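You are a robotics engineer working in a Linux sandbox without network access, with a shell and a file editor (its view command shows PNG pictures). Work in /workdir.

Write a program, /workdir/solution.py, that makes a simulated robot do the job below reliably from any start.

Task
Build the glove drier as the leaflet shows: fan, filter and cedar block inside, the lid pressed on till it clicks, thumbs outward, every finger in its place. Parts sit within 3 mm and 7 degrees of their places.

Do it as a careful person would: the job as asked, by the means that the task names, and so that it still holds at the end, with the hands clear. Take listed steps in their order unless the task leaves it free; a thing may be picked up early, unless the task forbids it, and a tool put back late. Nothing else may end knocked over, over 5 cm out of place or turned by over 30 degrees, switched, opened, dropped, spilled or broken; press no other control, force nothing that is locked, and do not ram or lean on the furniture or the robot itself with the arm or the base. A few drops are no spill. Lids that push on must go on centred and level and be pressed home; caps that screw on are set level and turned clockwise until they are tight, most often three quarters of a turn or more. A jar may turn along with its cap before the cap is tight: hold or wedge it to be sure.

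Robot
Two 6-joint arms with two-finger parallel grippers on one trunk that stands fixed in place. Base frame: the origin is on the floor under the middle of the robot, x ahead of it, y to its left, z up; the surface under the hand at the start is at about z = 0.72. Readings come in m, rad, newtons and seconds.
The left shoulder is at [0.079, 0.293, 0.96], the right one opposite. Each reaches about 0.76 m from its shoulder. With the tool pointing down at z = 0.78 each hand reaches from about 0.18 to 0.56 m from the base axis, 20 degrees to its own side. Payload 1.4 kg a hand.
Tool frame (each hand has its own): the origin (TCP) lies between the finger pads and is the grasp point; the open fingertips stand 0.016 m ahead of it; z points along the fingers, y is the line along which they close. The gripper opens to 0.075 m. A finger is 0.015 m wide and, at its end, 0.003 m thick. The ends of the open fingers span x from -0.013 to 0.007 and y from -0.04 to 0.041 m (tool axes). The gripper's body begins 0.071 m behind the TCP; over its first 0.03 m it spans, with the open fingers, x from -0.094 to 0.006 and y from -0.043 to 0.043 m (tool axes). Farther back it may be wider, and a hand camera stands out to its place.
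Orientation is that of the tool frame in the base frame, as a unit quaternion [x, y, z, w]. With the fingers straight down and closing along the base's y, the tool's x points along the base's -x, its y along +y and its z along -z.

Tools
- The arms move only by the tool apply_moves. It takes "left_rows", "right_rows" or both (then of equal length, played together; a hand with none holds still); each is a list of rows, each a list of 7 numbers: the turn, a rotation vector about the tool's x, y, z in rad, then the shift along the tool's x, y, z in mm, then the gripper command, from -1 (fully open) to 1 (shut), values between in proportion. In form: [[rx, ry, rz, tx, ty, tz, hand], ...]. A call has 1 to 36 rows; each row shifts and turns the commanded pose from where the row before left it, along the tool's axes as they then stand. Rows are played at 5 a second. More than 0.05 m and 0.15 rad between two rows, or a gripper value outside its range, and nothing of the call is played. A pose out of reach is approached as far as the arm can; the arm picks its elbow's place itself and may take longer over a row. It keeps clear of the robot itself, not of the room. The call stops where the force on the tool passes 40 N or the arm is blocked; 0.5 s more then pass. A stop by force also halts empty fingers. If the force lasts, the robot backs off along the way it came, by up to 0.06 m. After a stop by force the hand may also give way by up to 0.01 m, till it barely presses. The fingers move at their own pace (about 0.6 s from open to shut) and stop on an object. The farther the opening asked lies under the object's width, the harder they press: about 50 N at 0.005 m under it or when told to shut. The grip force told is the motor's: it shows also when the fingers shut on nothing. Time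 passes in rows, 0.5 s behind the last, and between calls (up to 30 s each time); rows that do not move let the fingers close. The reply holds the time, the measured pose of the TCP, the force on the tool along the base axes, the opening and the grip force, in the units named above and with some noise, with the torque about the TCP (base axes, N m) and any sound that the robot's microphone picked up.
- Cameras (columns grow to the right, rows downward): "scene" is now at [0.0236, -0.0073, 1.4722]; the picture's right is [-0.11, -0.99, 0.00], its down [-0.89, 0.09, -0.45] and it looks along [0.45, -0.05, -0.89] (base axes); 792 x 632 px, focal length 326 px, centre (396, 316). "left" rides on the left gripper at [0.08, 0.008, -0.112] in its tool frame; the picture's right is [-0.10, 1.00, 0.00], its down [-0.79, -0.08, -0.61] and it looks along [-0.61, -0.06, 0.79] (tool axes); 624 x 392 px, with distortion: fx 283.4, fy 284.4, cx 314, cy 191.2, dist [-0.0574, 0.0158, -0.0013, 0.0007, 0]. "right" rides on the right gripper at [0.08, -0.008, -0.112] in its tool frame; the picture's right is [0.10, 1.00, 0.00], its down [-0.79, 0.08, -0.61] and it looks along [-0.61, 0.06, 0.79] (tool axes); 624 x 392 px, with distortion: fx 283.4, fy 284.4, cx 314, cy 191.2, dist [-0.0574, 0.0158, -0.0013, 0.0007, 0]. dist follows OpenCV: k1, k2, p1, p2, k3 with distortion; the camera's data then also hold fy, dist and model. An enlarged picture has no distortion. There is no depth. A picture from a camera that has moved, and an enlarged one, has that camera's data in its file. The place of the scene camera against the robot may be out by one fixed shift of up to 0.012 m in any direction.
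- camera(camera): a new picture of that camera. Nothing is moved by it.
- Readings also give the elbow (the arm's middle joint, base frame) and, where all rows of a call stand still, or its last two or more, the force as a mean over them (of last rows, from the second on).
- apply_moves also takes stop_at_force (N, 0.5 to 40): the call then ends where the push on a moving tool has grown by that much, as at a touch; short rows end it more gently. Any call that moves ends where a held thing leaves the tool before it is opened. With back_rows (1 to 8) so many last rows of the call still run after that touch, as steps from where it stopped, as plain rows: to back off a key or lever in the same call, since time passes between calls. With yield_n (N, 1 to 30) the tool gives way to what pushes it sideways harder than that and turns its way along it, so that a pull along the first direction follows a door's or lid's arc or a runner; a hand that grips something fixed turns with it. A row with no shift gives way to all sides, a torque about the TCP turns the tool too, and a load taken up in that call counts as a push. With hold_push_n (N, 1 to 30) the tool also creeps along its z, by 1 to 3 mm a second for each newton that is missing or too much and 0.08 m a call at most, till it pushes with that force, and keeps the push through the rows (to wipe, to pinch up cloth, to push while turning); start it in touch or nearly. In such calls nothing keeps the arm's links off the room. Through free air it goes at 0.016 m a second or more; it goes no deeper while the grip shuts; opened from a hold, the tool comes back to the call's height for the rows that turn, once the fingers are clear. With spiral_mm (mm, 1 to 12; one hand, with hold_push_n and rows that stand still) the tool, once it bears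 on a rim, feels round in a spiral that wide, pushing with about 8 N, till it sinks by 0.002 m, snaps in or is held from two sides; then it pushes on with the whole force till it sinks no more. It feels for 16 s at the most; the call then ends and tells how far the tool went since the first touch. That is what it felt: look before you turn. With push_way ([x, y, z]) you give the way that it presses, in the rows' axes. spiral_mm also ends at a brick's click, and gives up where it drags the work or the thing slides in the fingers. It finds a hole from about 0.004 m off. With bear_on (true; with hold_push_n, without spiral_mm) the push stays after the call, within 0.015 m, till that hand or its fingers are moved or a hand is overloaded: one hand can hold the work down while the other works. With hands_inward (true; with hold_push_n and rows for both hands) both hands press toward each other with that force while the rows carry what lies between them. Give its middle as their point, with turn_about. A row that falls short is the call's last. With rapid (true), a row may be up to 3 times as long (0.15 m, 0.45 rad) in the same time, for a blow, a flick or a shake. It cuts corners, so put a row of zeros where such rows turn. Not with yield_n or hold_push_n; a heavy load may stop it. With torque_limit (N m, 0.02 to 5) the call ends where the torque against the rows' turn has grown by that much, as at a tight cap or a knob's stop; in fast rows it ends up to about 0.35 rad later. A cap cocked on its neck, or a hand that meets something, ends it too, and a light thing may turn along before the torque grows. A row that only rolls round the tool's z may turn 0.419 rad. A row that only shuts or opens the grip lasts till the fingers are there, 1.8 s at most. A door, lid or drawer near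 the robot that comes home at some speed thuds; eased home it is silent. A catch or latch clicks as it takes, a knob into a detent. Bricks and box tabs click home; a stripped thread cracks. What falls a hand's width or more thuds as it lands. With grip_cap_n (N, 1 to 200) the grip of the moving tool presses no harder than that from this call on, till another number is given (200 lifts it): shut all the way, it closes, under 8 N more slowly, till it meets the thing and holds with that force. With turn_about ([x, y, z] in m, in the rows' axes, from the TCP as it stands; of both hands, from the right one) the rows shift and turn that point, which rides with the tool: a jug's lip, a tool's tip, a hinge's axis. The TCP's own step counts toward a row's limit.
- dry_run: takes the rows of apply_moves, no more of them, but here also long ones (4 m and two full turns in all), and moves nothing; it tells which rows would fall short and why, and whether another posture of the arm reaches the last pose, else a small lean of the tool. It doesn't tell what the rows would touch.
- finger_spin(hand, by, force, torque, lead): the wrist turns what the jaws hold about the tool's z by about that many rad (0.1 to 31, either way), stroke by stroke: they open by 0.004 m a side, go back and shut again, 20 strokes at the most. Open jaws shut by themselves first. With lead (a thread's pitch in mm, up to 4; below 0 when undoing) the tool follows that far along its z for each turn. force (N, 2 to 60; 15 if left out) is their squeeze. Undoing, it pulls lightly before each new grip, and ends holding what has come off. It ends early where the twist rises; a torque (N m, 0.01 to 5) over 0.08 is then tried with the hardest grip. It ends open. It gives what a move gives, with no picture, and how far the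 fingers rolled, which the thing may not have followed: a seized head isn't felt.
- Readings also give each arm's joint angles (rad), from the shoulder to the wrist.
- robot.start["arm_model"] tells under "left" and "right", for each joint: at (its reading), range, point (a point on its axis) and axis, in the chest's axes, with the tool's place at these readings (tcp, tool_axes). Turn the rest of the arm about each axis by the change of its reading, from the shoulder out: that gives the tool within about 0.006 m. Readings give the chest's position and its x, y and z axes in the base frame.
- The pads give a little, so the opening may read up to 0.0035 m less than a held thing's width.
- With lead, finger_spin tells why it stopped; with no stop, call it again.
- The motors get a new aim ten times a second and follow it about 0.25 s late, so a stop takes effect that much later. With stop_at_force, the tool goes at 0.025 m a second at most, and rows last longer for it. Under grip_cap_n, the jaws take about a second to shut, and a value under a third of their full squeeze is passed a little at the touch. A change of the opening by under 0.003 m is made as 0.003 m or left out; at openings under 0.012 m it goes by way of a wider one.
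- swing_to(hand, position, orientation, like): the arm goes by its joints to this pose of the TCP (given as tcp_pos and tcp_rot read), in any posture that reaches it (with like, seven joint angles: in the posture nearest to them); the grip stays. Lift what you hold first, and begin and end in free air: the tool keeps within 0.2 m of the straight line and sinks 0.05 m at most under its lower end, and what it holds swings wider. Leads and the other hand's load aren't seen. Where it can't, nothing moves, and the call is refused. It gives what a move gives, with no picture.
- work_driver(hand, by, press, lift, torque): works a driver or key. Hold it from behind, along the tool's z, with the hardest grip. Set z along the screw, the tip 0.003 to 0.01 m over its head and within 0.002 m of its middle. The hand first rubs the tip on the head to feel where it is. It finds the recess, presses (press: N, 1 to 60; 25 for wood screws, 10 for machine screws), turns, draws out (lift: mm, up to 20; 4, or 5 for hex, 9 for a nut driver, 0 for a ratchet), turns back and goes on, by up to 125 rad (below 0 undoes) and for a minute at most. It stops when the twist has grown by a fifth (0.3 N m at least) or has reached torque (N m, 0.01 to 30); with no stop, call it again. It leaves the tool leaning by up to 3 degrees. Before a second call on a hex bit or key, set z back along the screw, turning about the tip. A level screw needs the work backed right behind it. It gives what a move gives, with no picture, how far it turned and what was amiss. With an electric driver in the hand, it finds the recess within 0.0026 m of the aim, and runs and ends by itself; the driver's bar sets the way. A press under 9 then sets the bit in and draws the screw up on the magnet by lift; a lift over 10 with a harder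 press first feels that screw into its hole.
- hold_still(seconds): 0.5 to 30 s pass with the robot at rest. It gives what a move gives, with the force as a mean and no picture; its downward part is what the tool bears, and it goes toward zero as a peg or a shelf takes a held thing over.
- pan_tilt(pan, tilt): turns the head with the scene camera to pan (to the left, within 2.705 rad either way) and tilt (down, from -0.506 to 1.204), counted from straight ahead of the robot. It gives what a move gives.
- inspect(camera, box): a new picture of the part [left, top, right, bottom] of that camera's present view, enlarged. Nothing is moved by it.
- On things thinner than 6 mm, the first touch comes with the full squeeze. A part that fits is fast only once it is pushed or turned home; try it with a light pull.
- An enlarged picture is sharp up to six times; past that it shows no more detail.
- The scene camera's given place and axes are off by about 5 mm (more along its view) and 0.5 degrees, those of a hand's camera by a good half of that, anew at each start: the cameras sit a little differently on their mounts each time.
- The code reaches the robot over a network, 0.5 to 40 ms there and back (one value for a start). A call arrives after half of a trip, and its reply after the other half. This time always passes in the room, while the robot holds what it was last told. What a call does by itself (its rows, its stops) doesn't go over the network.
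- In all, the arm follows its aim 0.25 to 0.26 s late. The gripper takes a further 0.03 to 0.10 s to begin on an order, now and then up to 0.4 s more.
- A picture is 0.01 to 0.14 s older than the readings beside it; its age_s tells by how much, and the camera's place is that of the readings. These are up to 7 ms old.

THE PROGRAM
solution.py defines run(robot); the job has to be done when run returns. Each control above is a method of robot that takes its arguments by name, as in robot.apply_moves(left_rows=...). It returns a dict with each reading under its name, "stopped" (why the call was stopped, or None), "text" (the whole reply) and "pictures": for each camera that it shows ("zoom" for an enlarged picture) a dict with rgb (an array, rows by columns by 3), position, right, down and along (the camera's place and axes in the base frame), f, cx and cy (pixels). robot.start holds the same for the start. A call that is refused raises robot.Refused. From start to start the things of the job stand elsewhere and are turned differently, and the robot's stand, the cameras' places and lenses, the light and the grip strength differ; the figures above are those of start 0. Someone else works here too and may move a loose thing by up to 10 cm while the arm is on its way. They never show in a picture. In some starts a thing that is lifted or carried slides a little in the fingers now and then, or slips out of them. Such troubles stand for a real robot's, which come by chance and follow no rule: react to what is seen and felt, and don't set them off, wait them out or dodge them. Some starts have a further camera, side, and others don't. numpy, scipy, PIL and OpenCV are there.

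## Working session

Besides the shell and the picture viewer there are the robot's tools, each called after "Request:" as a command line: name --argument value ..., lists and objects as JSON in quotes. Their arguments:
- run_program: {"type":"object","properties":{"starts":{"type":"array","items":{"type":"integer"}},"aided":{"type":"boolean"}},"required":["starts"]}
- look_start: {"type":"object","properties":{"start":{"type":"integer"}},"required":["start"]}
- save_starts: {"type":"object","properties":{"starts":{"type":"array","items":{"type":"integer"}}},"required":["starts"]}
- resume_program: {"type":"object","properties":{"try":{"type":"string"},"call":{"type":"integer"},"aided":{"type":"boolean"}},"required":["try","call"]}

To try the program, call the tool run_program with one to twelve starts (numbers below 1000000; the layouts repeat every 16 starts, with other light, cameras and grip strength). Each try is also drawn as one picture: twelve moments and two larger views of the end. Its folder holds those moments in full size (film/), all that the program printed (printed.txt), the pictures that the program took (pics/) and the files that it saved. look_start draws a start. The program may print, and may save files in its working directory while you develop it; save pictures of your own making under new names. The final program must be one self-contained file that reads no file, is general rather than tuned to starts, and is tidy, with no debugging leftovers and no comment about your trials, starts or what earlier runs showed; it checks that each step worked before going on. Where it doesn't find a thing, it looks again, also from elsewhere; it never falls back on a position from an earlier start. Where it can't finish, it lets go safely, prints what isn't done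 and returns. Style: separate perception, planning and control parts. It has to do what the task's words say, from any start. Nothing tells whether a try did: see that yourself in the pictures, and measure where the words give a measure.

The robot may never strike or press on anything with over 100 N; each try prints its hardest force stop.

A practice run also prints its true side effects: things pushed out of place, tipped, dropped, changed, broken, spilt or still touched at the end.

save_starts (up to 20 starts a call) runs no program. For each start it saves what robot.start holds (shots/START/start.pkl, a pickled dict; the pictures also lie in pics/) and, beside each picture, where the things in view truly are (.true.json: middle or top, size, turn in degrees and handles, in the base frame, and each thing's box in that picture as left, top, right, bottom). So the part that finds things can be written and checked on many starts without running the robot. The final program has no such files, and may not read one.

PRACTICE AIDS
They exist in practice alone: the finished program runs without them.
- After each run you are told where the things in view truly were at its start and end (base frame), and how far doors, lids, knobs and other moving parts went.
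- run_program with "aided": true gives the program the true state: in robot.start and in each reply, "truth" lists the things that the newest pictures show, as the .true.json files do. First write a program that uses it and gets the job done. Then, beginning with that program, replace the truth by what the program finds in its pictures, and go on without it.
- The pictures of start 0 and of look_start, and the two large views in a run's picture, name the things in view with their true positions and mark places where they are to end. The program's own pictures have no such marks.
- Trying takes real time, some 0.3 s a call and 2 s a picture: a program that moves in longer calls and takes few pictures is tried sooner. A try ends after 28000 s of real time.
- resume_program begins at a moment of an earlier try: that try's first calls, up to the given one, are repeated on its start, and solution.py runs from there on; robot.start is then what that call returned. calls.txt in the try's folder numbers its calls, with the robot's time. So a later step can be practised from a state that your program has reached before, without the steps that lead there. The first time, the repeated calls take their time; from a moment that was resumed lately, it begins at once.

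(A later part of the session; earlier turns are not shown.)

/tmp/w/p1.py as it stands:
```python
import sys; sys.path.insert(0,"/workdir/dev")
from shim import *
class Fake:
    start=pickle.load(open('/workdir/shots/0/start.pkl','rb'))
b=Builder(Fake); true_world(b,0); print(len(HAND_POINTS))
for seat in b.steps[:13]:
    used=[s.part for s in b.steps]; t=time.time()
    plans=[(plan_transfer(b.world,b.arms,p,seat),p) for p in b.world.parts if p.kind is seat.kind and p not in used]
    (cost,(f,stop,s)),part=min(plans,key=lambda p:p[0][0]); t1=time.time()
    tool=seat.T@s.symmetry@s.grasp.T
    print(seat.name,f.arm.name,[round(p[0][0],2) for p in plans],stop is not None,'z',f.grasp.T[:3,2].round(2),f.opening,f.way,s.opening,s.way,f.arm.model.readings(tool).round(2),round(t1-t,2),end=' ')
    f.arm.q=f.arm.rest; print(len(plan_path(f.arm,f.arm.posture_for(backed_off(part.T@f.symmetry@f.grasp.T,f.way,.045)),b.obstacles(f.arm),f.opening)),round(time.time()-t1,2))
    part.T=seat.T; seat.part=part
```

```bash
cd /workdir; cat src/c_kinematics.py src/f_planning.py
```

```text
# ======================================================================================
# The arms' kinematics
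# ======================================================================================

SIDES = {"left": 1, "right": -1}
JOINT_RANGE = np.array([[-2.58, 2.58], [-1.53, 2.05], [.035, 3.05], [-1.535, 1.535], [.035, 3.1], [-2.059, 2.059]])
UPPER_ARM, FOREARM, WRIST, HAND = .264, (.245, .06), .074, np.array([.044, 0, .1663])
DOWNWARD = np.diag([-1., 1, -1])
JOINT_AXES = np.array([Z, Y, Y, Y, -X, Z])
LINKS = [shift(.06, 0, .96), pose(None, (.02, 0, 0)), pose(rot(-Y * np.pi / 2), (0, 0, UPPER_ARM)),
         pose(rot(-Y * np.pi / 2), (FOREARM[0], 0, FOREARM[1])), pose(rot(X * np.pi / 2), (0, 0, -WRIST)),
         pose(DOWNWARD)]
LINK_MASSES = [(1, (0, 0, .13), 1.2), (2, (.12, 0, .05), .9), (3, (0, 0, -.04), .45), (4, (0, 0, -.02), .4),
               (5, (.005, 0, .07), .6)]


def turns(axis, angles):
    """Poses that turn about one axis by each of the angles."""
    K = np.zeros((4, 4))
    K[:3, :3] = np.cross(np.eye(3), axis)
    angles = np.asarray(angles)[..., None, None]
    return np.eye(4) + np.sin(angles) * K + (1 - np.cos(angles)) * (K @ K)


def link_frames(q, side):
    """The frames of the six links and of the tool, for joint angles of shape (..., 6)."""
    T, frames = shift(0, .3 * side, 0), []
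    for joint, (link, axis) in enumerate(zip(LINKS, JOINT_AXES)):
        T = T @ link @ turns(axis, q[..., joint])
        frames.append(T)
    return frames + [T @ pose(None, HAND)]


def tool_pose(q, side):
    return link_frames(q, side)[-1]


def joint_angles(T, side):
    """The joint angles that put the tool at poses of shape (..., 4, 4); NaN where out of reach."""
    wrist = T[..., :3, 3] - T[..., :3, :3] @ HAND - (.06, .3 * side, .96)
    q1 = np.arctan2(wrist[..., 1], wrist[..., 0])
    R = turns(Z, -q1) @ T
    q5 = np.arccos(np.clip(R[..., 1, 2], -1, 1))
    pitch = np.arctan2(-R[..., 0, 2], -R[..., 2, 2])
    out = np.hypot(wrist[..., 0], wrist[..., 1]) - .02 + WRIST * np.sin(pitch)
    up = wrist[..., 2] + WRIST * np.cos(pitch)
    a, b, d = UPPER_ARM, np.hypot(*FOREARM), np.hypot(out, up)
    with np.errstate(invalid="ignore"):
        q2 = np.arctan2(out, up) - np.arccos((a * a + d * d - b * b) / (2 * a * d))
        q3 = np.pi - np.arccos((a * a + b * b - d * d) / (2 * a * b)) + np.arctan2(FOREARM[1], FOREARM[0])
    roll = DOWNWARD @ (turns(X, q5 - np.pi / 2) @ turns(Y, -pitch) @ R)[..., :3, :3]
    return np.stack([q1, q2, q3, pitch - q2 - q3 + np.pi, q5, np.arctan2(roll[..., 1, 0], roll[..., 0, 0])], -1)


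def joint_room(q):
    """How far, in rad, a posture is from the joints' ends, a stretched elbow and a locked wrist."""
    low, high = JOINT_RANGE[:, 0] + [0, 0, .36, 0, .2, 0], JOINT_RANGE[:, 1] - [0, 0, .1, 0, .2, 0]
    return np.nan_to_num(np.minimum(q - low, high - q).min(-1), nan=-1)


def jacobian(q, side):
    """Shift and turn of the tool, in the base's axes, for each joint."""
    frames = link_frames(q, side)
    axes = np.array([T[:3, :3] @ axis for T, axis in zip(frames, JOINT_AXES)])
    return np.vstack([np.cross(axes, [frames[-1][:3, 3] - T[:3, 3] for T in frames[:6]]).T, axes.T])


def gravity_torques(q, side):
    """Rough torques of the arm's weight about its joints."""
    frames, torques = link_frames(q, side), np.zeros(q.shape)
    for link, centre, mass in LINK_MASSES:
        weight_at = (frames[link] @ np.r_[centre, 1])[..., :3]
        for joint, T in enumerate(frames[:link + 1]):
            moment = np.cross(weight_at - T[..., :3, 3], -9.81 * mass * Z)
            torques[..., joint] += (moment * (T[..., :3, :3] @ JOINT_AXES[joint])).sum(-1)
    return torques


class Calibration:
    """Where an arm's tool truly is for given joint readings: a Kalman filter fed by the hand's camera.

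    The state is in six groups of six: the arm's mount, each joint's offset, sag and backlash, the
    tool's mount, and what is left over near the present posture.
    """

    MOUNT, OFFSET, SAG, BACKLASH, TOOL, REST = (slice(6 * k, 6 * k + 6) for k in range(6))
    SPREAD = np.r_[[12 * MM] * 3, [.012] * 3, [.035] * 6, 0, .002, .002, .012, .012, .012, [.0008] * 6,
                   [1.5 * MM] * 3, [.006] * 3, [.7 * MM] * 3, [.003] * 3]
    PIVOT = shift(.4, 0, .75)

    def __init__(self, side, q):
        self.side, self.q, self.slack = side, q, np.zeros(6)
        self.x, self.P = np.zeros(36), np.diag(self.SPREAD ** 2)
        self.x[self.BACKLASH] = -.0012

    def _mount(self):
        return twisted(self.PIVOT, self.x[self.MOUNT]) @ inv(self.PIVOT)

    def _tool(self):
        return twisted(np.eye(4), self.x[self.TOOL] + self.x[self.REST])

    def _bend(self, q):
        return self.x[self.OFFSET] + self.x[self.SAG] * gravity_torques(q, self.side) + self.x[self.BACKLASH] * self.slack

    def frames(self, q):
        """The true frames of the links and the tool, for readings of shape (..., 6)."""
        mount = self._mount()
        frames = [mount @ T for T in link_frames(q + self._bend(q), self.side)]
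        return frames[:6] + [frames[6] @ self._tool()]

    def pose(self, q):
        return self.frames(q)[-1]

    def readings(self, T):
        """The joint readings at which the tool truly stands at the poses T; NaN where out of reach."""
        true = joint_angles(inv(self._mount()) @ T @ inv(self._tool()), self.side)
        return true - self._bend(true - self.x[self.OFFSET])

    def advance(self, q):
        """The joints have moved on to q."""
        step, self.q = q - self.q, q
        self.slack = np.clip(self.slack + step / .002, -1, 1)
        kept = np.ones(36)
        kept[self.REST] = np.exp(-norm(step) / .5)
        self.x *= kept
        self.P = self.P * np.outer(kept, kept) + np.diag((1 - kept ** 2 + 2e-5 * norm(step)) * self.SPREAD ** 2)

    def _slope(self):
        T = self.pose(self.q)
        to_tool = np.kron(np.eye(2), T[:3, :3].T)
        mount = np.eye(6)
        mount[:3, 3:] = np.cross(np.eye(3), T[:3, 3] - self.PIVOT[:3, 3]).T
        J = to_tool @ jacobian(self.q + self._bend(self.q), self.side)
        return np.hstack([to_tool @ mount, J, J * gravity_torques(self.q, self.side), J * self.slack, np.eye(6), np.eye(6)])

    def covariance(self):
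        """Of the tool's pose, in its own axes."""
        H = self._slope()
        return H @ self.P @ H.T

    def learn(self, T, covariance):
        """Take in the tool's pose as fitted to pictures, starting from this filter's own belief."""
        H, before = self._slope(), self.covariance()
        gain = self.P @ H.T @ np.linalg.inv(before)
        for _ in range(2):
            self.x += gain @ twist(self.pose(self.q), T)
        self.P -= gain @ (before - covariance) @ gain.T
        self.P[self.REST, self.REST] += np.diag(self.SPREAD[self.REST] ** 2) * .1
# ======================================================================================
# Planning: grasps, regrasps and paths
# ======================================================================================

def hand_points():
    """Points over the fingers and the gripper's body, which finger each rides on, and the berth each needs."""
    points, rides = [GRIPPER.skin(15 * MM)], [0]
    for side, finger in zip((1, -1), FINGERS):
        fine, coarse = finger.skin(3 * MM), finger.skin(8 * MM)
        points.append(np.r_[fine[fine[:, 2] > -15 * MM], coarse[coarse[:, 2] <= -15 * MM]])
        rides.append(side)
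    rides, points = np.repeat(rides, [len(p) for p in points]), np.vstack(points)
    return points, rides, .5 * MM + .055 * (15 * MM - points[:, 2])


HAND_POINTS, HAND_RIDES, HAND_BERTH = hand_points()
LIMB_BALLS = [(1, np.linspace((0, 0, .16), (0, 0, UPPER_ARM), 3), .06),
              (2, np.linspace((0, 0, .03), (FOREARM[0], 0, FOREARM[1]), 7), .055),
              (3, np.linspace((0, 0, 0), (0, 0, -WRIST), 3), .05)]


class Obstacles:
    """Bodies to keep clear of, as a flat list of solids."""

    def __init__(self, bodies):
        self.planes, corners = [], []
        for body in bodies:
            T = body.T
            for solid in body.shape.bulk:
                self.planes.append(solid.planes @ inv(T))
                corners.append(carry(T, solid.corners))
        self.low, self.high = np.array([c.min(0) for c in corners]), np.array([c.max(0) for c in corners])

    def gaps(self, points, berth, enough):
        """The room that points of shape (poses, n, 3) have beyond their berth, for each pose, up to `enough`."""
        berth = np.broadcast_to(berth, points.shape[:2]).ravel()
        flat, gaps = points.reshape(-1, 3), np.full(len(berth), enough)
        low, high = flat - (berth + enough)[:, None], flat + (berth + enough)[:, None]
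        for k in np.flatnonzero(((self.low < high.max(0)) & (self.high > low.min(0))).all(1)):
            near = np.flatnonzero(low[:, 2] < self.high[k, 2])
            near = near[((low[near] < self.high[k]) & (high[near] > self.low[k])).all(1)]
            depth = (flat[near] @ self.planes[k][:, :3].T + self.planes[k][:, 3]).max(1)
            gaps[near] = np.minimum(gaps[near], depth - berth[near])
        return gaps.reshape(points.shape[:2]).min(1)

    def arm_gaps(self, arm, q, opening, enough, load=None):
        """The room left round an arm, and the points of its `load` in the tool's axes, at postures (n, 6)."""
        def placed(T, points):
            return points @ T[:, :3, :3].transpose(0, 2, 1) + T[:, None, :3, 3]

        frames = arm.model.frames(q)
        sets = [(frames[link], balls, radius) for link, balls, radius in LIMB_BALLS]
        sets.append((frames[6], HAND_POINTS + np.outer(HAND_RIDES, Y) * opening / 2, HAND_BERTH))
        if load is not None:
            sets.append((frames[6], load, 0.))
        return np.min([self.gaps(placed(T, points), berth, enough) for T, points, berth in sets], 0)


def backed_off(tool, way, distance):
    """Tool poses moved back along the fingers (way 0) or straight up (way 1)."""
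    T = tool.copy()
    T[..., :3, 3] += (Z if way else -tool[..., :3, 2]) * distance
    return T


class Visit:
    """How an arm holds a part at one place, and how it comes and goes there with open fingers."""

    STAND_OFF = 45 * MM

    def __init__(self, arm, symmetry, grasp, opening, way):
        self.arm, self.symmetry, self.grasp, self.opening, self.way = arm, symmetry, grasp, opening, way


class Station:
    """A pose at which a part is taken up or set down, with a cost for each arm, symmetry and grasp.

    The costs start from the postures alone; `examine` adds what the obstacles have to say.
    """

    def __init__(self, kind, T, arms, obstacles, rise, push=0., toll=0.):
        self.kind, self.T, self.arms, self.obstacles, self.rise = kind, T, arms, obstacles, rise
        self.tools = (T @ kind.symmetries)[:, None] @ np.array([grasp.T for grasp in kind.grasps])
        self.itself = Obstacles([Frame(T, None, kind.shape)])
        self.visits = {}
        lean = np.arccos(np.clip(-self.tools[..., 2, 2], -1, 1))
        lever = norm((self.tools[..., :3, 3] - self.tools[..., :3, :3] @ (.044, 0, .22) - T[:3, 3])[..., :2])
        cost = (lean / (50 * DEG)) ** 2 + (lever / .1) ** 2 * push / 28 + toll
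        cost = cost + np.array([grasp.cost for grasp in kind.grasps]) / 2
        self.costs = np.array([cost + self._posture_costs(arm, 1 if push else .5) for arm in arms])
        self.best = self.costs.min(1)

    def _posture_costs(self, arm, care):
        """Postures near a joint's end cost more, and so does a stretched elbow, which is unsteady."""
        q = np.array([arm.model.readings(backed_off(self.tools, 1, height)) for height in (0, self.rise)])
        room, stretch = joint_room(q).min(0), np.maximum(1.5 - q[..., 2].min(0), 0)
        return np.where(room > .05, 2 * (np.maximum(.3 - room, 0) / .25) ** 2 + care * (stretch / .4) ** 2, np.inf)

    def examine(self, a, g):
        """The visit for this arm and grasp; None if looking at it has changed its cost."""
        s = self.costs[a, :, g].argmin()
        if (a, s, g) in self.visits:
            return self.visits[a, s, g]
        arm, grasp, tool = self.arms[a], self.kind.grasps[g], self.tools[s, g]
        ample, least = 6 * MM, np.inf
        lifted = arm.model.readings(np.array([backed_off(tool, 1, self.rise * k) for k in (0, .5, 1)]))
        spare = self.obstacles.arm_gaps(arm, lifted, grasp.width, ample).min()
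        for way, play in itertools.product((0, 1), (9 * MM, 5 * MM, 2.5 * MM)) if spare > 0 else ():
            handicap, opening = .15 * way + (9 * MM - play) * 60, min(grasp.width + 2 * play, OPEN)
            if handicap >= least:
                continue
            q = arm.model.readings(np.array([backed_off(tool, way, Visit.STAND_OFF * k) for k in (0, .2, .45, .7, 1)]))
            if joint_room(q).min() > .03 and self.itself.arm_gaps(arm, q, opening, ample).min() > -1 * MM:
                gap = min(spare, self.obstacles.arm_gaps(arm, q, opening, ample).min())
                if gap > 0 and handicap + 2 * (1 - gap / ample) ** 2 < least:
                    least = handicap + 2 * (1 - gap / ample) ** 2
                    self.visits[a, s, g] = Visit(arm, self.kind.symmetries[s], grasp, opening, way)
        self.costs[a, s, g] += least
        self.best[a, g] = self.costs[a, :, g].min()
        return None


REGRASP_TOLL = 3.


def cheapest_route(start, goal, between, stopovers):
    """The cost and the first leg (visit at the start, next station, visit there) of the best way to the goal."""
    stations = [start, goal] + between
    while True:
        best = np.array([station.best.ravel() for station in stations])
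        out, home = (best[0] + best[2:]).min(1), (best[2:] + best[1]).min(1)
        if stopovers == 0:
            route = [0, 1]
        elif stopovers == 1:
            route = [0, 2 + (out + home).argmin(), 1]
        else:
            first, last = np.argsort(out)[:40], np.argsort(home)[:40]
            total = out[first, None] + (best[2 + first, None] + best[2 + last]).min(2) + home[last]
            i, j = np.unravel_index(total.argmin(), total.shape)
            route = [0, 2 + first[i], 2 + last[j], 1]
        cost, visits = REGRASP_TOLL * stopovers, []
        for i, j in zip(route, route[1:]):
            k = (best[i] + best[j]).argmin()
            cost += best[i, k] + best[j, k]
            if cost == np.inf:
                return cost, None
            visits += [stations[n].examine(*np.unravel_index(k, start.best.shape)) for n in (i, j)]
        if all(visits):
            return cost, (visits[0], stations[route[1]], visits[1])


def free_spots(world, part, count=5):
    """Places on the mat, well apart, with the most room round them."""
    spots = carry(world.mat.T, grid((.16, .02), (.38, .02), 0, 0, 0, 0)[:, :3] + (-.06, 0, 0))
    spots = spots[np.abs(carry(inv(world.mat.T), spots)[:, 0] + .06) < .17 - part.shape.reach]
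    things = [body for body in world.bodies() if body not in (part, world.mat, world.table)]
    room = Obstacles(things).gaps(spots[:, None] + np.outer([8, 50, 150], Z) * MM, 0., .12)
    fittings = np.vstack([s.corners for s in world.mat.shape.solids[2:]])
    room = np.minimum(room, norm(spots[:, None] - carry(world.mat.T, fittings)).min(1) + 15 * MM)
    room -= np.abs(spots[:, 0] - .33) * .1
    chosen = []
    while len(chosen) < count and room.max() > min(part.shape.reach, 30 * MM):
        chosen.append(spots[room.argmax()])
        room[norm(spots - chosen[-1]) < .09] = 0
    return chosen


def stopover_stations(world, part, arms, obstacles):
    """Poses on the mat at which a part may be set down to be taken up another way."""
    kind, stations = part.kind, []
    for spot, up in itertools.product(free_spots(world, part), kind.ups):
        upright = up[2] == 1
        for yaw in np.arange(0, 2 * np.pi / (len(kind.symmetries) if upright else 1), 30 * DEG):
            T = kind.resting(up, yaw, spot)
            above = moved(T, 3 * MM * Z)
            skin = carry(above, kind.shape.skin(5 * MM))
            if obstacles.gaps(skin[None], np.minimum(8 * MM, skin[:, 2] - spot[2] - MM), MM)[0] > 0:
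                stations.append(Station(kind, T, arms, obstacles, 20 * MM, toll=0 if upright else 1))
    return stations


def plan_transfer(world, arms, part, seat):
    """The cost of getting a part into its seat, and the first leg of that: see `cheapest_route`."""
    kind = part.kind
    obstacles = Obstacles([body for body in world.bodies() if body is not part])
    start = Station(kind, part.T, arms, obstacles, 25 * MM)
    goal = Station(kind, seat.T, arms, obstacles, kind.sinks + 15 * MM, kind.push)
    cost, leg = cheapest_route(start, goal, [], 0)
    if cost > REGRASP_TOLL + 3 and start.best.min() < np.inf:
        between = stopover_stations(world, part, arms, obstacles)
        for stopovers in (1, 2) if between else ():
            if cost > REGRASP_TOLL * stopovers + 3 * (stopovers + 1) ** 2 - 9:
                cost, leg = min((cost, leg), cheapest_route(start, goal, between, stopovers), key=lambda r: r[0])
    return cost, leg and (leg[0], None if leg[1] is goal else leg[1].T, leg[2])


def nudged(arm, q, by):
    """A posture near q that moves the tool by about that much, keeping its attitude as far as it can."""
    goal, weight = moved(tool_pose(q, arm.side), by), np.r_[1, 1, 1, .08, .08, .08]
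    for _ in range(8):
        T = tool_pose(q, arm.side)
        miss = np.r_[goal[:3, 3] - T[:3, 3], rotvec(goal[:3, :3] @ T[:3, :3].T)] * weight
        J = jacobian(q, arm.side) * weight[:, None]
        q = q + np.linalg.solve(J.T @ J + .002 * np.eye(6), J.T @ miss)
        q = np.clip(q, JOINT_RANGE[:, 0] + [.1, .1, .6, .1, .3, .1], JOINT_RANGE[:, 1] - [.1, .1, .2, .1, .3, .1])
    return q


def timed(arm, corners, speed=1.):
    """One posture for each row along a chain of postures, with a soft start and stop."""
    dense = np.vstack([np.linspace(a, b, 12, endpoint=False) for a, b in zip(corners, corners[1:])] + [corners[-1]])
    tools = tool_pose(dense, arm.side)
    swing = norm(np.diff(tools[:, :3, :3], axis=0).reshape(-1, 9)) / np.sqrt(2)
    effort = np.max([np.abs(np.diff(dense, axis=0)).max(1) / .11, norm(np.diff(tools[:, :3, 3], axis=0)) / .035,
                     swing / .11], 0)
    clock = np.r_[0, np.cumsum(effort / speed + 1e-9)]
    ticks = np.linspace(0, clock[-1], int(clock[-1]) + 2)
    rows = np.array([np.interp(ticks, clock, joint) for joint in dense.T]).T
    rows = np.vstack([rows[:1], rows, rows[-1:], rows[-1:]])
    return (rows[:-2] + rows[1:-1] + rows[2:]) / 3


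def plan_path(arm, goal, obstacles, opening, load=None):
    """Postures, one for each row, that take the arm to the goal posture well clear of everything."""
    start, ample = arm.q, 22 * MM
    ends = arm.model.pose(np.array([start, goal]))[:, :3, 3]
    end_gaps = obstacles.arm_gaps(arm, np.array([start, goal]), opening, ample, load)

    def chains():
        yield [start, goal]
        for rise, inward in itertools.product((.0, .03, .06, .1, .15, .2), (0, .07)):
            top = max(ends[:, 2].min() + rise, min(ends[:, 2].max(), ends[:, 2].min() + .08) + rise / 2)
            yield [start] + [nudged(arm, q, (-inward * (p[0] > .3), 0, max(top - p[2], rise / 3)))
                             for q, p in zip((start, goal), ends)] + [goal]
        random = np.random.default_rng(0)
        for _ in range(60):
            yield [start] + [nudged(arm, q, random.normal((0, 0, .08), .06))
                             for q in (start, (start + goal) / 2, goal)] + [goal]

    least, best = np.inf, None
    for tries, chain in enumerate(chains()):
        path = timed(arm, chain)
        dense = np.linspace(np.vstack([start, path[:-1]]), path, 2, endpoint=False, axis=1).reshape(-1, 6)
        away = norm(arm.model.pose(dense)[:, None, :3, 3] - ends)
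        wanted = np.minimum((end_gaps - 2 * MM + .25 * away).min(1), ample)
        gaps = obstacles.arm_gaps(arm, dense, opening, ample, load)
        lack = (wanted - gaps).max() if (gaps > np.minimum(wanted, 2 * MM)).all() else np.inf
        if lack < least:
            least, best = lack, path
        if least < (1 if tries < 13 else 8) * MM:
            break
    if best is None:
        raise Trouble(f"no clear way for the {arm.name} arm")
    return best
```

```bash
cd /workdir; cat src/g_control.py src/h_job.py
```

```text
# ======================================================================================
# Control: an arm with soft joints
# ======================================================================================

class Arm:
    """One arm: its readings, its commanded posture and the frames that ride on its tool.

    Each joint is a spring toward the commanded angle and comes to rest short of it by its friction,
    so the command is kept ahead by that much, and by what it takes to exert a wanted force.
    """

    STIFFNESS = np.array([78, 78, 82, 11, 11, 11.])
    FRICTION = np.array([6, 5, 9, 10.5, 9, 10]) * 1e-3
    FRICTION_PER_NM = np.array([0, 2.6, 1, 5, 5, 0]) * 1e-3
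    SHOULDER = 1

    def __init__(self, robot, name):
        self.robot, self.name, self.side = robot, name, SIDES[name]
        self.q = self._posture(robot.start)
        self.aim, self.bias, self.roughness = self.q, np.zeros(6), np.ones(6)
        self.model = Calibration(self.side, self.q)
        self.tool = Frame()
        self.eye = Frame(inv(tool_pose(self.q, self.side)) @ View.mount(robot.start["pictures"][name]), self.tool)
        self.fingers = [Frame(None, self.tool, shape, "finger") for shape in FINGERS]
        self.body = Frame(None, self.tool, GRIPPER, "gripper")
        self.opening, self.held = OPEN, None
        self._take(robot.start)

    @property
    def rest(self):
        """A posture beside the trunk that leaves the whole table in the scene camera's view."""
        return np.array([.45 * self.side, -.15, 1.8, 1.48, np.pi / 2, .1 * self.side])

    def hand(self):
        return self.fingers + [self.body]

    def load(self):
        """Points over what the hand holds, in the tool's axes."""
        return self.held and carry(self.held.local, self.held.shape.skin(7 * MM))

    def _as_told(self, q):
        """Joint angles in this program's sense from the robot's, or the other way round."""
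        return q * [-1, 1, 1, 1, -1, -1] + [0, 0, 0, 0, np.pi, 0] if self.side > 0 else q

    def _posture(self, reply):
        """The joint angles, sharpened by the finer reading of the tool's pose."""
        q = self._as_told(np.delete(np.array(reply[self.name + "_joint angles"], float), 2))
        T, R = tool_pose(q, self.side), Rotation.from_quat(reply[self.name + "_tcp_rot"]).as_matrix()
        miss = np.r_[reply[self.name + "_tcp_pos"] - T[:3, 3], rotvec(R @ T[:3, :3].T)]
        weight = np.r_[[6.] * 3, [.6] * 3]
        J = jacobian(q, self.side) * weight[:, None]
        return q + np.linalg.solve(J.T @ J + np.eye(6), J.T @ (miss * weight))

    def _take(self, reply):
        self.reply, self.q, self.width = reply, self._posture(reply), reply[self.name + "_width"]
        self.model.advance(self.q)
        self.tool.T = self.model.pose(self.q)
        for side, finger in zip((1, -1), self.fingers):
            finger.local = shift(0, side * self.width / 2, 0)

    def play(self, aims, **options):
        """Command the postures, one a row."""
        rows, grip = [], float(1 - 2 * self.opening / OPEN)
        poses = tool_pose(np.vstack([self.aim, aims]), self.side)
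        for A, B in zip(poses, poses[1:]):
            step = twist(A, B)
            parts = int(max(norm(step[:3]) / .048, norm(step[3:]) / .145)) + 1
            between = [blend(A, B, k / parts) for k in range(parts + 1)]
            for step in map(twist, between, between[1:]):
                rows.append([*map(float, step[3:]), *map(float, step[:3] / MM), grip])
        for first in range(0, len(rows), 36):
            self._take(self.robot.apply_moves(**{self.name + "_rows": rows[first:first + 36]}, **options))
            if self.reply["stopped"]:
                self.aim = self.q
                raise Trouble(f"the {self.name} arm was stopped: {self.reply['stopped']}")
        self.aim = aims[-1]

    def take_up_command(self):
        """Command the present posture outright, so that the command is known again."""
        T = tool_pose(self.q, self.side)
        self.aim = self.q
        self._take(self.robot.swing_to(hand=self.name, position=T[:3, 3].tolist(),
                                       orientation=Rotation.from_matrix(T[:3, :3]).as_quat().tolist(),
                                       like=np.insert(self._as_told(self.q), 2, 0).tolist()))

    def _reachable(self, aim):
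        return np.clip(aim, JOINT_RANGE[:, 0] + [0, 0, .3, 0, .1, 0] + .005, JOINT_RANGE[:, 1] - .005)

    def friction(self, q, torques=0.):
        """How far each joint's command has to lead it, while it exerts these torques."""
        load = np.abs(torques - gravity_torques(q, self.side))
        return self.roughness * (self.FRICTION + self.FRICTION_PER_NM * load)

    @property
    def lead(self):
        return self.aim - self.q - self.bias

    def follow(self, path, free=True):
        """Go along postures, one a row, leading each joint by its friction in the way that it turns."""
        steps = np.diff(np.vstack([self.q, path]), axis=0)
        lead, aims, before = self.lead, [], self.q
        for q, step, coming, friction in zip(path, steps, np.vstack([steps[1:], np.zeros(6)]), self.friction(path)):
            lead = np.clip(lead + 14 * step, -friction, friction)
            aims.append(self._reachable(q + self.bias + lead + coming * [0, 0, 0, .4, .4, .4]))
        for q in path[:-2]:
            self.model.advance(q)
        self.play(np.array(aims + aims[-1:]))
        way = np.sign(steps[-3:].sum(0))
        slid = ((self.q - before) * way > .01) & (lead * way > .95 * friction) & free
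        surprise = np.where(slid, np.clip(self.lead - way * friction, -.01, .01), 0)
        self.bias = self.bias + .15 * surprise
        self.roughness = np.clip(self.roughness + .08 * surprise * way / friction, .4, 3)

    def nudge(self, step):
        """Turn joints by a little each. The others are left slack; one that is stuck is urged on harder."""
        way = np.sign(step)
        lead = np.maximum(np.abs(step) + .85 * self.friction(self.q), self.lead * way + .002)
        self.play(self._reachable(self.q + self.bias + way * lead)[None])

    def posture_for(self, tool):
        q = self.model.readings(tool)
        if np.any(joint_room(q) < -.02):
            raise Trouble(f"the {self.name} arm can't reach")
        return q

    def travel(self, q, obstacles):
        """Go to a posture by a way that is clear."""
        self.follow(plan_path(self, q, obstacles, max(self.opening, self.width), self.load()))

    def glide(self, tool, pace=8 * MM, free=True):
        """Move the tool in a straight line, by `pace` a row."""
        step = twist(self.tool.T, tool)
        count = int(max(norm(step[:3]), norm(step[3:]) * .15) / pace) + 2
        shares = np.sin(np.linspace(0, np.pi / 2, count + 1)[1:]) * .5 + np.linspace(0, 1, count + 1)[1:] * .5
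        self.follow(self.posture_for(np.array([twisted(self.tool.T, step * share) for share in shares])), free)

    def _motions(self, point):
        """Shift of a point that rides on the tool, and the tool's turn, for each joint."""
        J = jacobian(self.q, self.side)
        J[:3] += np.cross(J[3:].T, self.tool.T[:3, :3] @ point).T
        return J

    def settle(self, tool, point, within, angle, above=0., height=1.5 * MM, tries=8):
        """Stand so that `lower` by `above` brings a point riding on the tool to where that pose would put it.

        The wrist's joints make the finer steps, so the others are moved only where they have to be.
        """
        for attempt in range(tries + 1):
            J = self._motions(point)
            slant = J[:, self.SHOULDER] / J[2, self.SHOULDER]
            miss = np.r_[carry(tool, point) - carry(self.tool.T, point), rotvec(tool[:3, :3] @ self.tool.T[:3, :3].T)]
            weigh = np.eye(6)
            weigh[:2, 2] = -slant[:2]
            weigh /= np.r_[within, within, height, angle, angle, angle][:, None]
            miss, J = weigh @ (miss + slant * above), weigh @ J
            if max(norm(miss[:2]), *np.abs(miss[2:])) < 1 or attempt == tries:
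                return attempt < tries
            stress = np.array([3, 3, 1, 1, 1, 1.])[:, None]
            for joints in ([3, 4, 5], [1, 3, 4, 5], [0, 3, 4, 5], [0, 1, 3, 4, 5], list(range(6))):
                step = np.zeros(6)
                step[joints] = np.linalg.lstsq(J[:, joints] * stress, miss * stress[:, 0], rcond=1e-3)[0]
                if np.abs(miss - J @ step).max() < .85:
                    break
            self.nudge(step * (np.abs(J * step).max(0) > .45))

    def lower(self, by, rows=3):
        """Sink by the shoulder joint alone, so that the way is exact however unevenly the joint slides."""
        step = np.zeros(6)
        step[self.SHOULDER] = -by / jacobian(self.q, self.side)[2, self.SHOULDER]
        start = self.q + self.bias + np.sign(step) * self.friction(self.q)
        self.play(self._reachable(np.linspace(start, start + step, rows + 1)[1:]))

    def bear(self, tool, force, at, moment=np.zeros(3), rows=2):
        """Aim for a pose in contact, and exert a force there at a point of the room."""
        q = self.posture_for(tool)
        torques = jacobian(q, self.side).T @ np.r_[force, moment + np.cross(at - tool[:3, 3], force)]
        way = np.clip((q - self.q) / .002, -1, 1)
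        aim = q + self.bias + way * self.friction(q, torques) + torques / self.STIFFNESS
        self.play(np.linspace(self.aim, self._reachable(aim), rows + 1)[1:])

    def seek(self, way, force, width, rows=3):
        """Push along a way of the room and feel round in a spiral till the held part sinks."""
        row = [0.] * 6 + [float(1 - 2 * self.opening / OPEN)]
        self._take(self.robot.apply_moves(**{self.name + "_rows": [row] * rows}, hold_push_n=force, spiral_mm=width / MM,
                                          push_way=(way @ self.tool.T[:3, :3]).tolist()))
        self.aim = self.q

    def push(self, way, force, rows=3):
        row = [0.] * 6 + [float(1 - 2 * self.opening / OPEN)]
        self._take(self.robot.apply_moves(**{self.name + "_rows": [row] * rows}, hold_push_n=force,
                                          push_way=(way @ self.tool.T[:3, :3]).tolist()))
        self.aim = self.q

    def set_grip(self, opening, squeeze=200):
        """Open or shut the fingers and wait for them."""
        self.opening = opening
        self.play(np.array([self.aim] * 2), grip_cap_n=squeeze)
        for _ in range(4):
            before = self.width
            if abs(self.width - opening) < 1.5 * MM:
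                break
            self.play(np.array([self.aim]))
            if abs(self.width - before) < .3 * MM:
                break

    def picture(self, points=None):
        """The hand camera's whole view, or an enlarged part of it that holds the points."""
        whole = self.robot.start["pictures"][self.name]
        view = View.of(whole, self.eye)
        box = [0, 0, *view.size] if points is None else view.box_round(points, 14, 5)
        return View.of(self.robot.inspect(camera=self.name, box=[int(v) for v in box])["pictures"]["zoom"], self.eye)
# ======================================================================================
# The job
# ======================================================================================

class Builder:
    def __init__(self, robot):
        self.robot, self.world = robot, World()
        self.arms = [Arm(robot, name) for name in SIDES]
        self.base_seat, self.steps = leaflet_steps()

    @property
    def base(self):
        return self.base_seat.part

    def obstacles(self, arm):
        others = [body for other in self.arms if other is not arm for body in other.hand()]
        return Obstacles([body for body in self.world.bodies() if body is not arm.held] + others)

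    def park(self, arm):
        arm.opening = OPEN
        arm.travel(arm.rest, self.obstacles(arm))

    def calibrate(self, arm):
        """Learn where the camera sits on the gripper, and how the arm differs from its readings."""
        for k, (x, y, z, yaw, lean) in enumerate([(-.13, .08, .17, -.3, .1), (-.04, .1, .19, -.5, .6),
                                                  (-.12, .28, .15, 1., .1), (-.11, .2, .15, -1.3, .15)]):
            R = rot(Y * -lean) @ rot(Z * yaw * arm.side) @ DOWNWARD
            q = arm.model.readings(pose(R, carry(self.world.mat.T, (x, y * arm.side, z))))
            if joint_room(q) < .03:
                continue
            arm.travel(q, self.obstacles(arm))
            if k == 0:
                views = [(arm.picture(), arm.width)]
                arm.set_grip(25 * MM)
                views.append((arm.picture(carry(arm.tool.T, box(.02, .03, (-.04, .02)))), arm.width))
                locate_eye(arm, views)
                arm.set_grip(OPEN)
            look(self.world, arm)
        self.park(arm)

    def pick(self, part, visit):
        arm, grasp = visit.arm, visit.grasp
        part.T = part.T @ visit.symmetry
        arm.opening = visit.opening
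        arm.travel(arm.posture_for(backed_off(part.T @ grasp.T, visit.way, visit.STAND_OFF)), self.obstacles(arm))
        share, count = look(self.world, arm, corners_of(part), [self.world.loose_prior(part)])[part]
        if share < .45:
            raise Trouble(f"the {part.name} isn't where it was")
        tool = part.T @ grasp.T
        arm.glide(backed_off(tool, visit.way, 28 * MM))
        arm.settle(backed_off(tool, visit.way, 28 * MM), np.zeros(3), 2 * MM, 2 * DEG, height=5 * MM, tries=3)
        arm.glide(backed_off(tool, visit.way, 1 * MM), 6 * MM)
        ok = arm.settle(tool, np.zeros(3), 1.2 * MM, 1.2 * DEG)
        note("  at grasp", ok, (twist(part.T @ grasp.T, arm.tool.T) * 1000).round(1))
        tool = part.T @ grasp.T
        arm.set_grip(0, part.kind.squeeze)
        note("  shut", round(arm.width * 1000, 1), (twist(tool, arm.tool.T) * 1000).round(1))
        if not -4.5 * MM < arm.width - grasp.width < 2.5 * MM:
            raise Trouble(f"the fingers shut to {arm.width / MM:.0f} mm on the {part.name}")
        off = twist(tool, arm.tool.T) * [1, 0, 1, 0, 1, 0]
        part.parent, part.local, arm.held = arm.tool, inv(twisted(grasp.T, off)), part
        arm.glide(moved(arm.tool.T, 25 * MM * Z), 6 * MM)
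        look(self.world, arm, corners_of(part), [self.in_hand_prior(arm)])

    def in_hand_prior(self, arm, loose=1.):
        return Prior(arm.held, np.array([1.5, .7, 1.5]) * MM * loose, np.array([1, 2.5, 1]) * DEG * loose,
                     arm.tool.T[:3, :3], inv(arm.held.local)[:3, 3])

    def look_at_seat(self, arm, seat, loose=1.):
        part, holder = arm.held, seat.holder.part
        priors = [self.in_hand_prior(arm, loose), Prior(self.base, (MM, MM, .1 * MM), (.02 * DEG, .02 * DEG, .4 * DEG))]
        if holder is not self.base:
            priors.append(Prior(holder, .3 * MM, .3 * DEG))
        focus = np.vstack([corners_of(part), carry(seat.T, box(.02, .02, (-.005, .02)))])
        return look(self.world, arm, focus, priors)

    def insert(self, seat, visit):
        arm, part, kind = visit.arm, visit.arm.held, seat.kind

        def tool_at(gap):
            return seat.T @ shift(0, 0, gap) @ visit.symmetry @ inv(part.local)

        def state():
            D = inv(seat.T) @ part.T @ inv(visit.symmetry)
            return D[:3, 3], rotvec(D[:3, :3])

        def log(tag, *more):
            p, w = state()
            note(f"  {tag:8s} t={arm.reply['clock']:.0f}", (p / MM).round(1), (w / DEG).round(1), arm.reply[arm.name + '_wrist_force'],
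                 round(arm.width / MM, 1), *more, [l[-60:] if 'went' in l else l[:70] for l in arm.reply['text'].split('\n') if tag != 'look' and not l.startswith(('left', 'right', 'chest', 'head', 'clock'))] or '')

        def see(loose):
            found = self.look_at_seat(arm, seat, loose)
            log("look", np.round(found[part], 2), np.round(found[seat.holder.part], 2))

        arm.travel(arm.posture_for(tool_at(kind.sinks + 15 * MM)), self.obstacles(arm))
        log("arrive")
        see(1.)
        arm.glide(tool_at(kind.sinks + 7 * MM), 3 * MM)
        ok = arm.settle(tool_at(kind.sinks), part.local[:3, 3], 1 * MM, .8 * DEG, 6 * MM, 3 * MM, 5)
        see(.3)
        ok = arm.settle(tool_at(kind.sinks), part.local[:3, 3], .8 * MM, .8 * DEG, 6 * MM, 3 * MM, 8)
        log("settle", ok)
        arm.lower(state()[0][2] - kind.sinks + 3 * MM)
        log("lower")
        arm.lower(4 * MM)
        log("lower")
        if state()[0][2] > kind.sinks - 3.5 * MM:
            arm.seek(-seat.T[:3, 2], 10, 4 * MM)
            log("seek")
        see(.5)
        if state()[0][2] > kind.sinks - 2.5 * MM:
            raise Trouble("can't enter")
        for force in (8, 14, 20, 30) if kind.push > 10 else ():
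            arm.push(-seat.T[:3, 2], force, 10)
            log(f"push {force}", arm.reply.get("heard"))
            if arm.reply.get("heard"):
                break
        see(.5)
        arm.take_up_command()
        self.let_go(visit)
        log("free")
        part.T = part.T @ inv(visit.symmetry)
        part.hang_from(seat.holder.part)
        seat.part = part
        found = look(self.world, arm, corners_of(part), [Prior(part, 1 * MM, 1 * DEG), Prior(self.base, (MM, MM, .1 * MM), (.02 * DEG, .02 * DEG, .4 * DEG))])
        note("  seated", (twist(seat.T, part.T) * 1000).round(1), found[part])

    def let_go(self, visit):
        arm, part = visit.arm, visit.arm.held
        part.hang_from(None)
        arm.held = None
        arm.set_grip(min(visit.opening, visit.grasp.width + 10 * MM))
        arm.glide(backed_off(arm.tool.T, visit.way, visit.STAND_OFF), 6 * MM)

    def set_down(self, T, visit):
        """Stand the held part on the mat."""
        arm, part = visit.arm, visit.arm.held

        def tool_at(height):
            return moved(T, height * Z) @ visit.symmetry @ inv(part.local)

        arm.travel(arm.posture_for(tool_at(20 * MM)), self.obstacles(arm))
        look(self.world, arm, corners_of(part), [self.in_hand_prior(arm)])
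        arm.glide(tool_at(5 * MM), 4 * MM)
        arm.settle(tool_at(3 * MM), part.local[:3, 3], 3 * MM, .8 * DEG)
        arm.glide(tool_at(-1.5 * MM), 2 * MM, False)
        self.let_go(visit)

    def do(self, seat):
        used = [step.part for step in self.steps]
        parts = sorted((part for part in self.world.parts if part.kind is seat.kind and part not in used), key=lambda part: -part.middle[1])
        while seat.part is None:
            for part in parts:
                cost, leg = plan_transfer(self.world, self.arms, part, seat)
                if leg:
                    break
            first, stop, second = leg
            note(seat.name, first.arm.name, "cost", round(cost, 2), "stop" if stop is not None else "", "grasp z", first.grasp.T[:3, 2].round(2), "y", first.grasp.T[:3, 1].round(2), first.opening, first.way, second.opening, second.way)
            self.pick(part, first)
            if stop is None:
                self.insert(seat, second)
            else:
                self.set_down(stop, second)
            self.park(first.arm)
```

```bash
cd /workdir; cat dev/dv.py dev/shim.py dev/p1.py; sed -n 1,141p dev/base.py | grep -n "def \|class " ; ls shots shots/0 shots/0/pics
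```

```text
# dev helper: exec the src modules into one namespace, plus drawing helpers
import glob,pickle,json,time,sys
sys.path.insert(0,'/workdir/dev')
import base as B
for _f in sorted(glob.glob('/workdir/src/*.py')): exec(compile(open(_f).read(),_f,'exec'))
np.set_printoptions(precision=4,suppress=True,linewidth=170)
show=B.show
def conv(v): return View(v.img,v.f,v.c,Frame(v.T.copy()))
def draw(view,bodies,scene,s=1,gamma=.75,most=400,img=None):
    im=(255*(view.image/255.)**gamma).astype(np.uint8) if img is None else img
    if s!=1 and img is None: im=cv2.resize(im,None,fx=s,fy=s,interpolation=cv2.INTER_CUBIC if s>1 else cv2.INTER_AREA)
    o=Outline(view,bodies,scene,most)
    if len(o):
        _,off,cl=o.match(1.5)
        for p,a,c in zip(view.project(o.world()),off,cl):
            cv2.circle(im,tuple((((p+.5)*s-.5)*16).round().astype(int)),14,(0,255,0) if c>0 and abs(a)<1.5 else (255,0,0),-1,cv2.LINE_AA,4)
    return im
def sheet(ims,cols,w=None):
    H=max(i.shape[0] for i in ims); W=max(i.shape[1] for i in ims)
    ims=[np.pad(i,((0,H-i.shape[0]),(0,W-i.shape[1]),(0,0))) for i in ims]; ims+=[ims[0]*0]*(-len(ims)%cols)
    im=np.vstack([np.hstack(ims[k:k+cols]) for k in range(0,len(ims),cols)])
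    return im if w is None else cv2.resize(im,None,fx=w/im.shape[1],fy=w/im.shape[1],interpolation=cv2.INTER_AREA)
KIND={'glove drier base':'base','fan wheel':'fan','air filter':'filter','cedar block':'cedar','wrist tube':'wrist','drier palm':'palm','little finger tube':'little','medium finger tube':'medium','long finger tube':'long','thumb tube':'thumb'}
def truth(s): return json.load(open(f'/workdir/shots/{s}/pics/000_scene.true.json'))['things']
# dev harness: logging, overlay pictures, truth-based world
import sys; sys.path.insert(0,'/workdir/dev')
import dv,os,traceback
from dv import *
LOG=open('log.txt','a',buffering=1)
dv.note=lambda *a:print(*a,file=LOG)
_look=dv.look; _pic=Arm.picture; PICS=[]; N=[0]
def pic(self,points=None):
    v=_pic(self,points); PICS.append(v); return v
Arm.picture=pic
def look2(world,arm,focus=None,priors=()):
    PICS.clear(); T0=arm.tool.T; t=time.time(); r=_look(world,arm,focus,priors); N[0]+=1
    os.makedirs('ov',exist_ok=True); tr=[world.mat]+world.parts
    show(sheet([draw(v,tr,world.bodies()+arm.hand(),most=160) for v in PICS],2),f'ov/{N[0]:03d}.jpg')
    EXTRA=[]
    tru=arm.robot.last.get('truth')
    if tru and priors:
        tru=tru['things'] if isinstance(tru,dict) else tru
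        p=priors[0].frame; c=[t for t in tru if TK.get(t['name']) is getattr(p,'kind',0)]
        if c: t=min(c,key=lambda t:norm(t['centre']-p.middle)); EXTRA=['e-t',((p.middle-t['centre'])*1000).round(1),t['centre'],t.get('yaw'),t.get('tilt')]
    a=np.array(list(r.values())); dv.note(f'    [{N[0]}]',(twist(T0,arm.tool.T)*1000).round().astype(int),'ag',round(a[:,0]@a[:,1]/a[:,1].sum(),2),*[f'{(p.offset()*1000).round().astype(int)}' for p in priors[:1]],*EXTRA)
    return r
dv.look=look2
TK={'glove drier lid':LID,'glove drier base':BASE,'fan wheel':FAN,'air filter':FILTER,'cedar block':CEDAR,'wrist tube':WRIST_TUBE,'drier palm':PALM,'little finger tube':LITTLE,'medium finger tube':MEDIUM,'long finger tube':LONG,'thumb tube':THUMB}
def true_world(b,s):
    w=b.world; T=truth(s); w.mat.T=shift(*T[0]['centre'][:2],.729)
    for t in T:
        k=TK[t['name']]; R=rot(Z*(t['yaw']+(90 if k in(BASE,FILTER) else -90))*DEG); w.parts.append(Part(k,pose(R,np.array(t['centre'])-R@k.shape.centre)))
    b.base_seat.part=w.parts[0]; w.parts.append(Part(LID,moved(w.mat.T,(-.156,0,.0072))))
    w.fixtures.append(Frame(None,w.mat,block((215,400),(-200,240),(-9,250),WHITE),'leaflet'))
def scene_fit(b,rb):
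    rb.pan_tilt(pan=0.,tilt=1.05); w=b.world; tiles=[]
    v=B.View(rb.camera(camera='scene')['pictures']['scene'])
    uv=v.proj(np.array([[x,y,z] for x in (.16,.70) for y in (-.62,.58) for z in (.72,.80)])); lo=np.maximum(uv.min(0).astype(int),0); hi=np.minimum(uv.max(0),(792,632))
    for y in range(lo[1],int(hi[1])-10,105):
        for x in range(lo[0],int(hi[0])-10,132): x=int(min(x,660)); tiles.append(B.View(rb.inspect(camera='scene',box=[x,y,x+132,y+105])['pictures']['zoom']))
    v=conv(B.stitch(tiles)); sm=v.shrunk(4); p=Prior(v.frame,.012,.01); W=[w.mat,w.table]+w.parts; st=[w.mat,b.base]
    search([(sm,st,W)],p,grid((.03,.003),(.03,.003),0,0,0,(.015,.005))); fit([(sm,st,W)],[p]); fit([(v,st,W)],[p],(4,2,1.3))
    for q in w.parts[1:]:
        p=Prior(q,(.008,.008,.0001),(.001,.001,.05))
        if q.kind is LID: search([(sm,[q],W)],p,grid((.05,.003),(.05,.003),0,0,0,(.12,.03)))
        fit([(v,[q],W)],[p])
    return v

def checkpoint(b,rb,tag):
    "pickle the builder, to resume from this call"
    import io
    class P(pickle.Pickler):
        def persistent_id(s,o):
            if o is rb: return 'robot'
            if isinstance(o,(Kind,Shape)):
                for k,v in vars(dv).items():
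                    if v is o: return 'g:'+k
                    if isinstance(v,Kind) and v.shape is o: return 's:'+k
    with open(f'ck_{tag}.pkl','wb') as f: P(f).dump((b,rb.first))
    dv.note('CHECKPOINT',tag,'call',rb.offset+len(rb.log)-1)
def restore(rb,path,call):
    class U(pickle.Unpickler):
        def persistent_load(s,p): return rb if p=='robot' else getattr(dv,p[2:]) if p[0]=='g' else getattr(dv,p[2:]).shape
    b,rb.first=U(open(path,'rb')).load(); rb.start=rb.first; rb.offset=call
    for p in b.world.parts: p.shape=p.kind.shape
    return b
def recorder(robot):
    rb=B.Rec(robot); rb.first=robot.start; rb.offset=0; return rb
from shim import *
class Fake:
    start=pickle.load(open('/workdir/shots/0/start.pkl','rb'))
b=Builder(Fake); true_world(b,0); print(len(HAND_POINTS))
for seat in b.steps[:13]:
    used=[s.part for s in b.steps]; t=time.time()
    plans=[(plan_transfer(b.world,b.arms,p,seat),p) for p in b.world.parts if p.kind is seat.kind and p not in used]
    (cost,(f,stop,s)),part=min(plans,key=lambda p:p[0][0]); t1=time.time()
    tool=seat.T@s.symmetry@s.grasp.T
    print(seat.name,f.arm.name,[round(p[0][0],2) for p in plans],stop is not None,'z',f.grasp.T[:3,2].round(2),f.opening,f.way,s.opening,s.way,f.arm.model.readings(tool).round(2),round(t1-t,2),end=' ')
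    f.arm.q=f.arm.rest; print(len(plan_path(f.arm,f.arm.posture_for(backed_off(part.T@f.symmetry@f.grasp.T,f.way,.045)),b.obstacles(f.arm),f.opening)),round(time.time()-t1,2))
    part.T=seat.T; seat.part=part
4:def unit(v):
6:def rot(v): return cv2.Rodrigues(np.asarray(v,float))[0]
7:def rotvec(R): return Rotation.from_matrix(R).as_rotvec()
8:def pose(R=None,p=(0,0,0)):
12:def inv(T): return pose(T[:3,:3].T,-T[:3,:3].T@T[:3,3])
13:def ap(T,P): return np.asarray(P)@T[:3,:3].T+T[:3,3]
14:def rx(a): return rot([a,0,0])
15:def ry(a): return rot([0,a,0])
16:def rz(a): return rot([0,0,a])
20:def q_of(r,h):
24:def q_to(q,h):
28:def tcp_of(r,h): return pose(Rotation.from_quat(r[h+'_tcp_rot']).as_matrix(),r[h+'_tcp_pos'])
29:def frames(q,h):
35:def fk(q,h): return frames(q,h)[-1]
36:def jac(q,h):
41:def ik(T,h):
54:def tool(p,yaw=0,tilt=0,side=0): return pose(rz(yaw)@ry(-tilt)@rx(side)@DOWN,p)
55:class View:
56:    def __init__(s,d,img=None):
59:    def proj(s,P):
61:    def ray(s,uv):
64:    def at_z(s,uv,z):
66:def load(run,n,cam='zoom'):
70:class Rec:
72:    def __init__(s,robot):
74:    def strip(s,r): return {k:({c:{a:b for a,b in p.items() if a!='rgb'} for c,p in v.items()} if k=='pictures' else v) for k,v in r.items()}
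75:    def __getattr__(s,name):
76:        def f(**k):
82:    def save(s): pickle.dump(s.log,open('log.pkl','wb'))
83:def getlog(run):
86:def rows_between(Ts,g):
91:def interp(A,B,n):
94:def goto(rb,h,T,g=-1,step=.035,still=1,**k):
99:def swing(rb,h,T):
101:def stitch(vs):
108:def mosaic(d):
111:def show(img,name='/tmp/a.png',s=1):
114:def goj(rb,h,q,g=-1,still=1,**k):
123:def scene_tiles(rb):
131:def park(h): return np.array([.45*SIDE[h],-.15,1.8,1.48,np.pi/2,.1*SIDE[h]])
132:class Run:
134:    def __init__(s,run):
140:    def view(s,i): return View(list(s.log[i][2]['pictures'].values())[0],cv2.imread(s.f[i])[...,::-1].copy())
141:    def reading(s,i): return [l[2] for l in s.log[:i+1] if 'clock' in l[2]][-1]
shots:
0
1
10
11
12
13
14
15
2
3
4
5
6
7
8
9

shots/0:
pics
start.pkl

shots/0/pics:
000_left.json
000_left.png
000_left.true.json
000_right.json
000_right.png
000_right.true.json
000_scene.json
000_scene.png
000_scene.true.json
```

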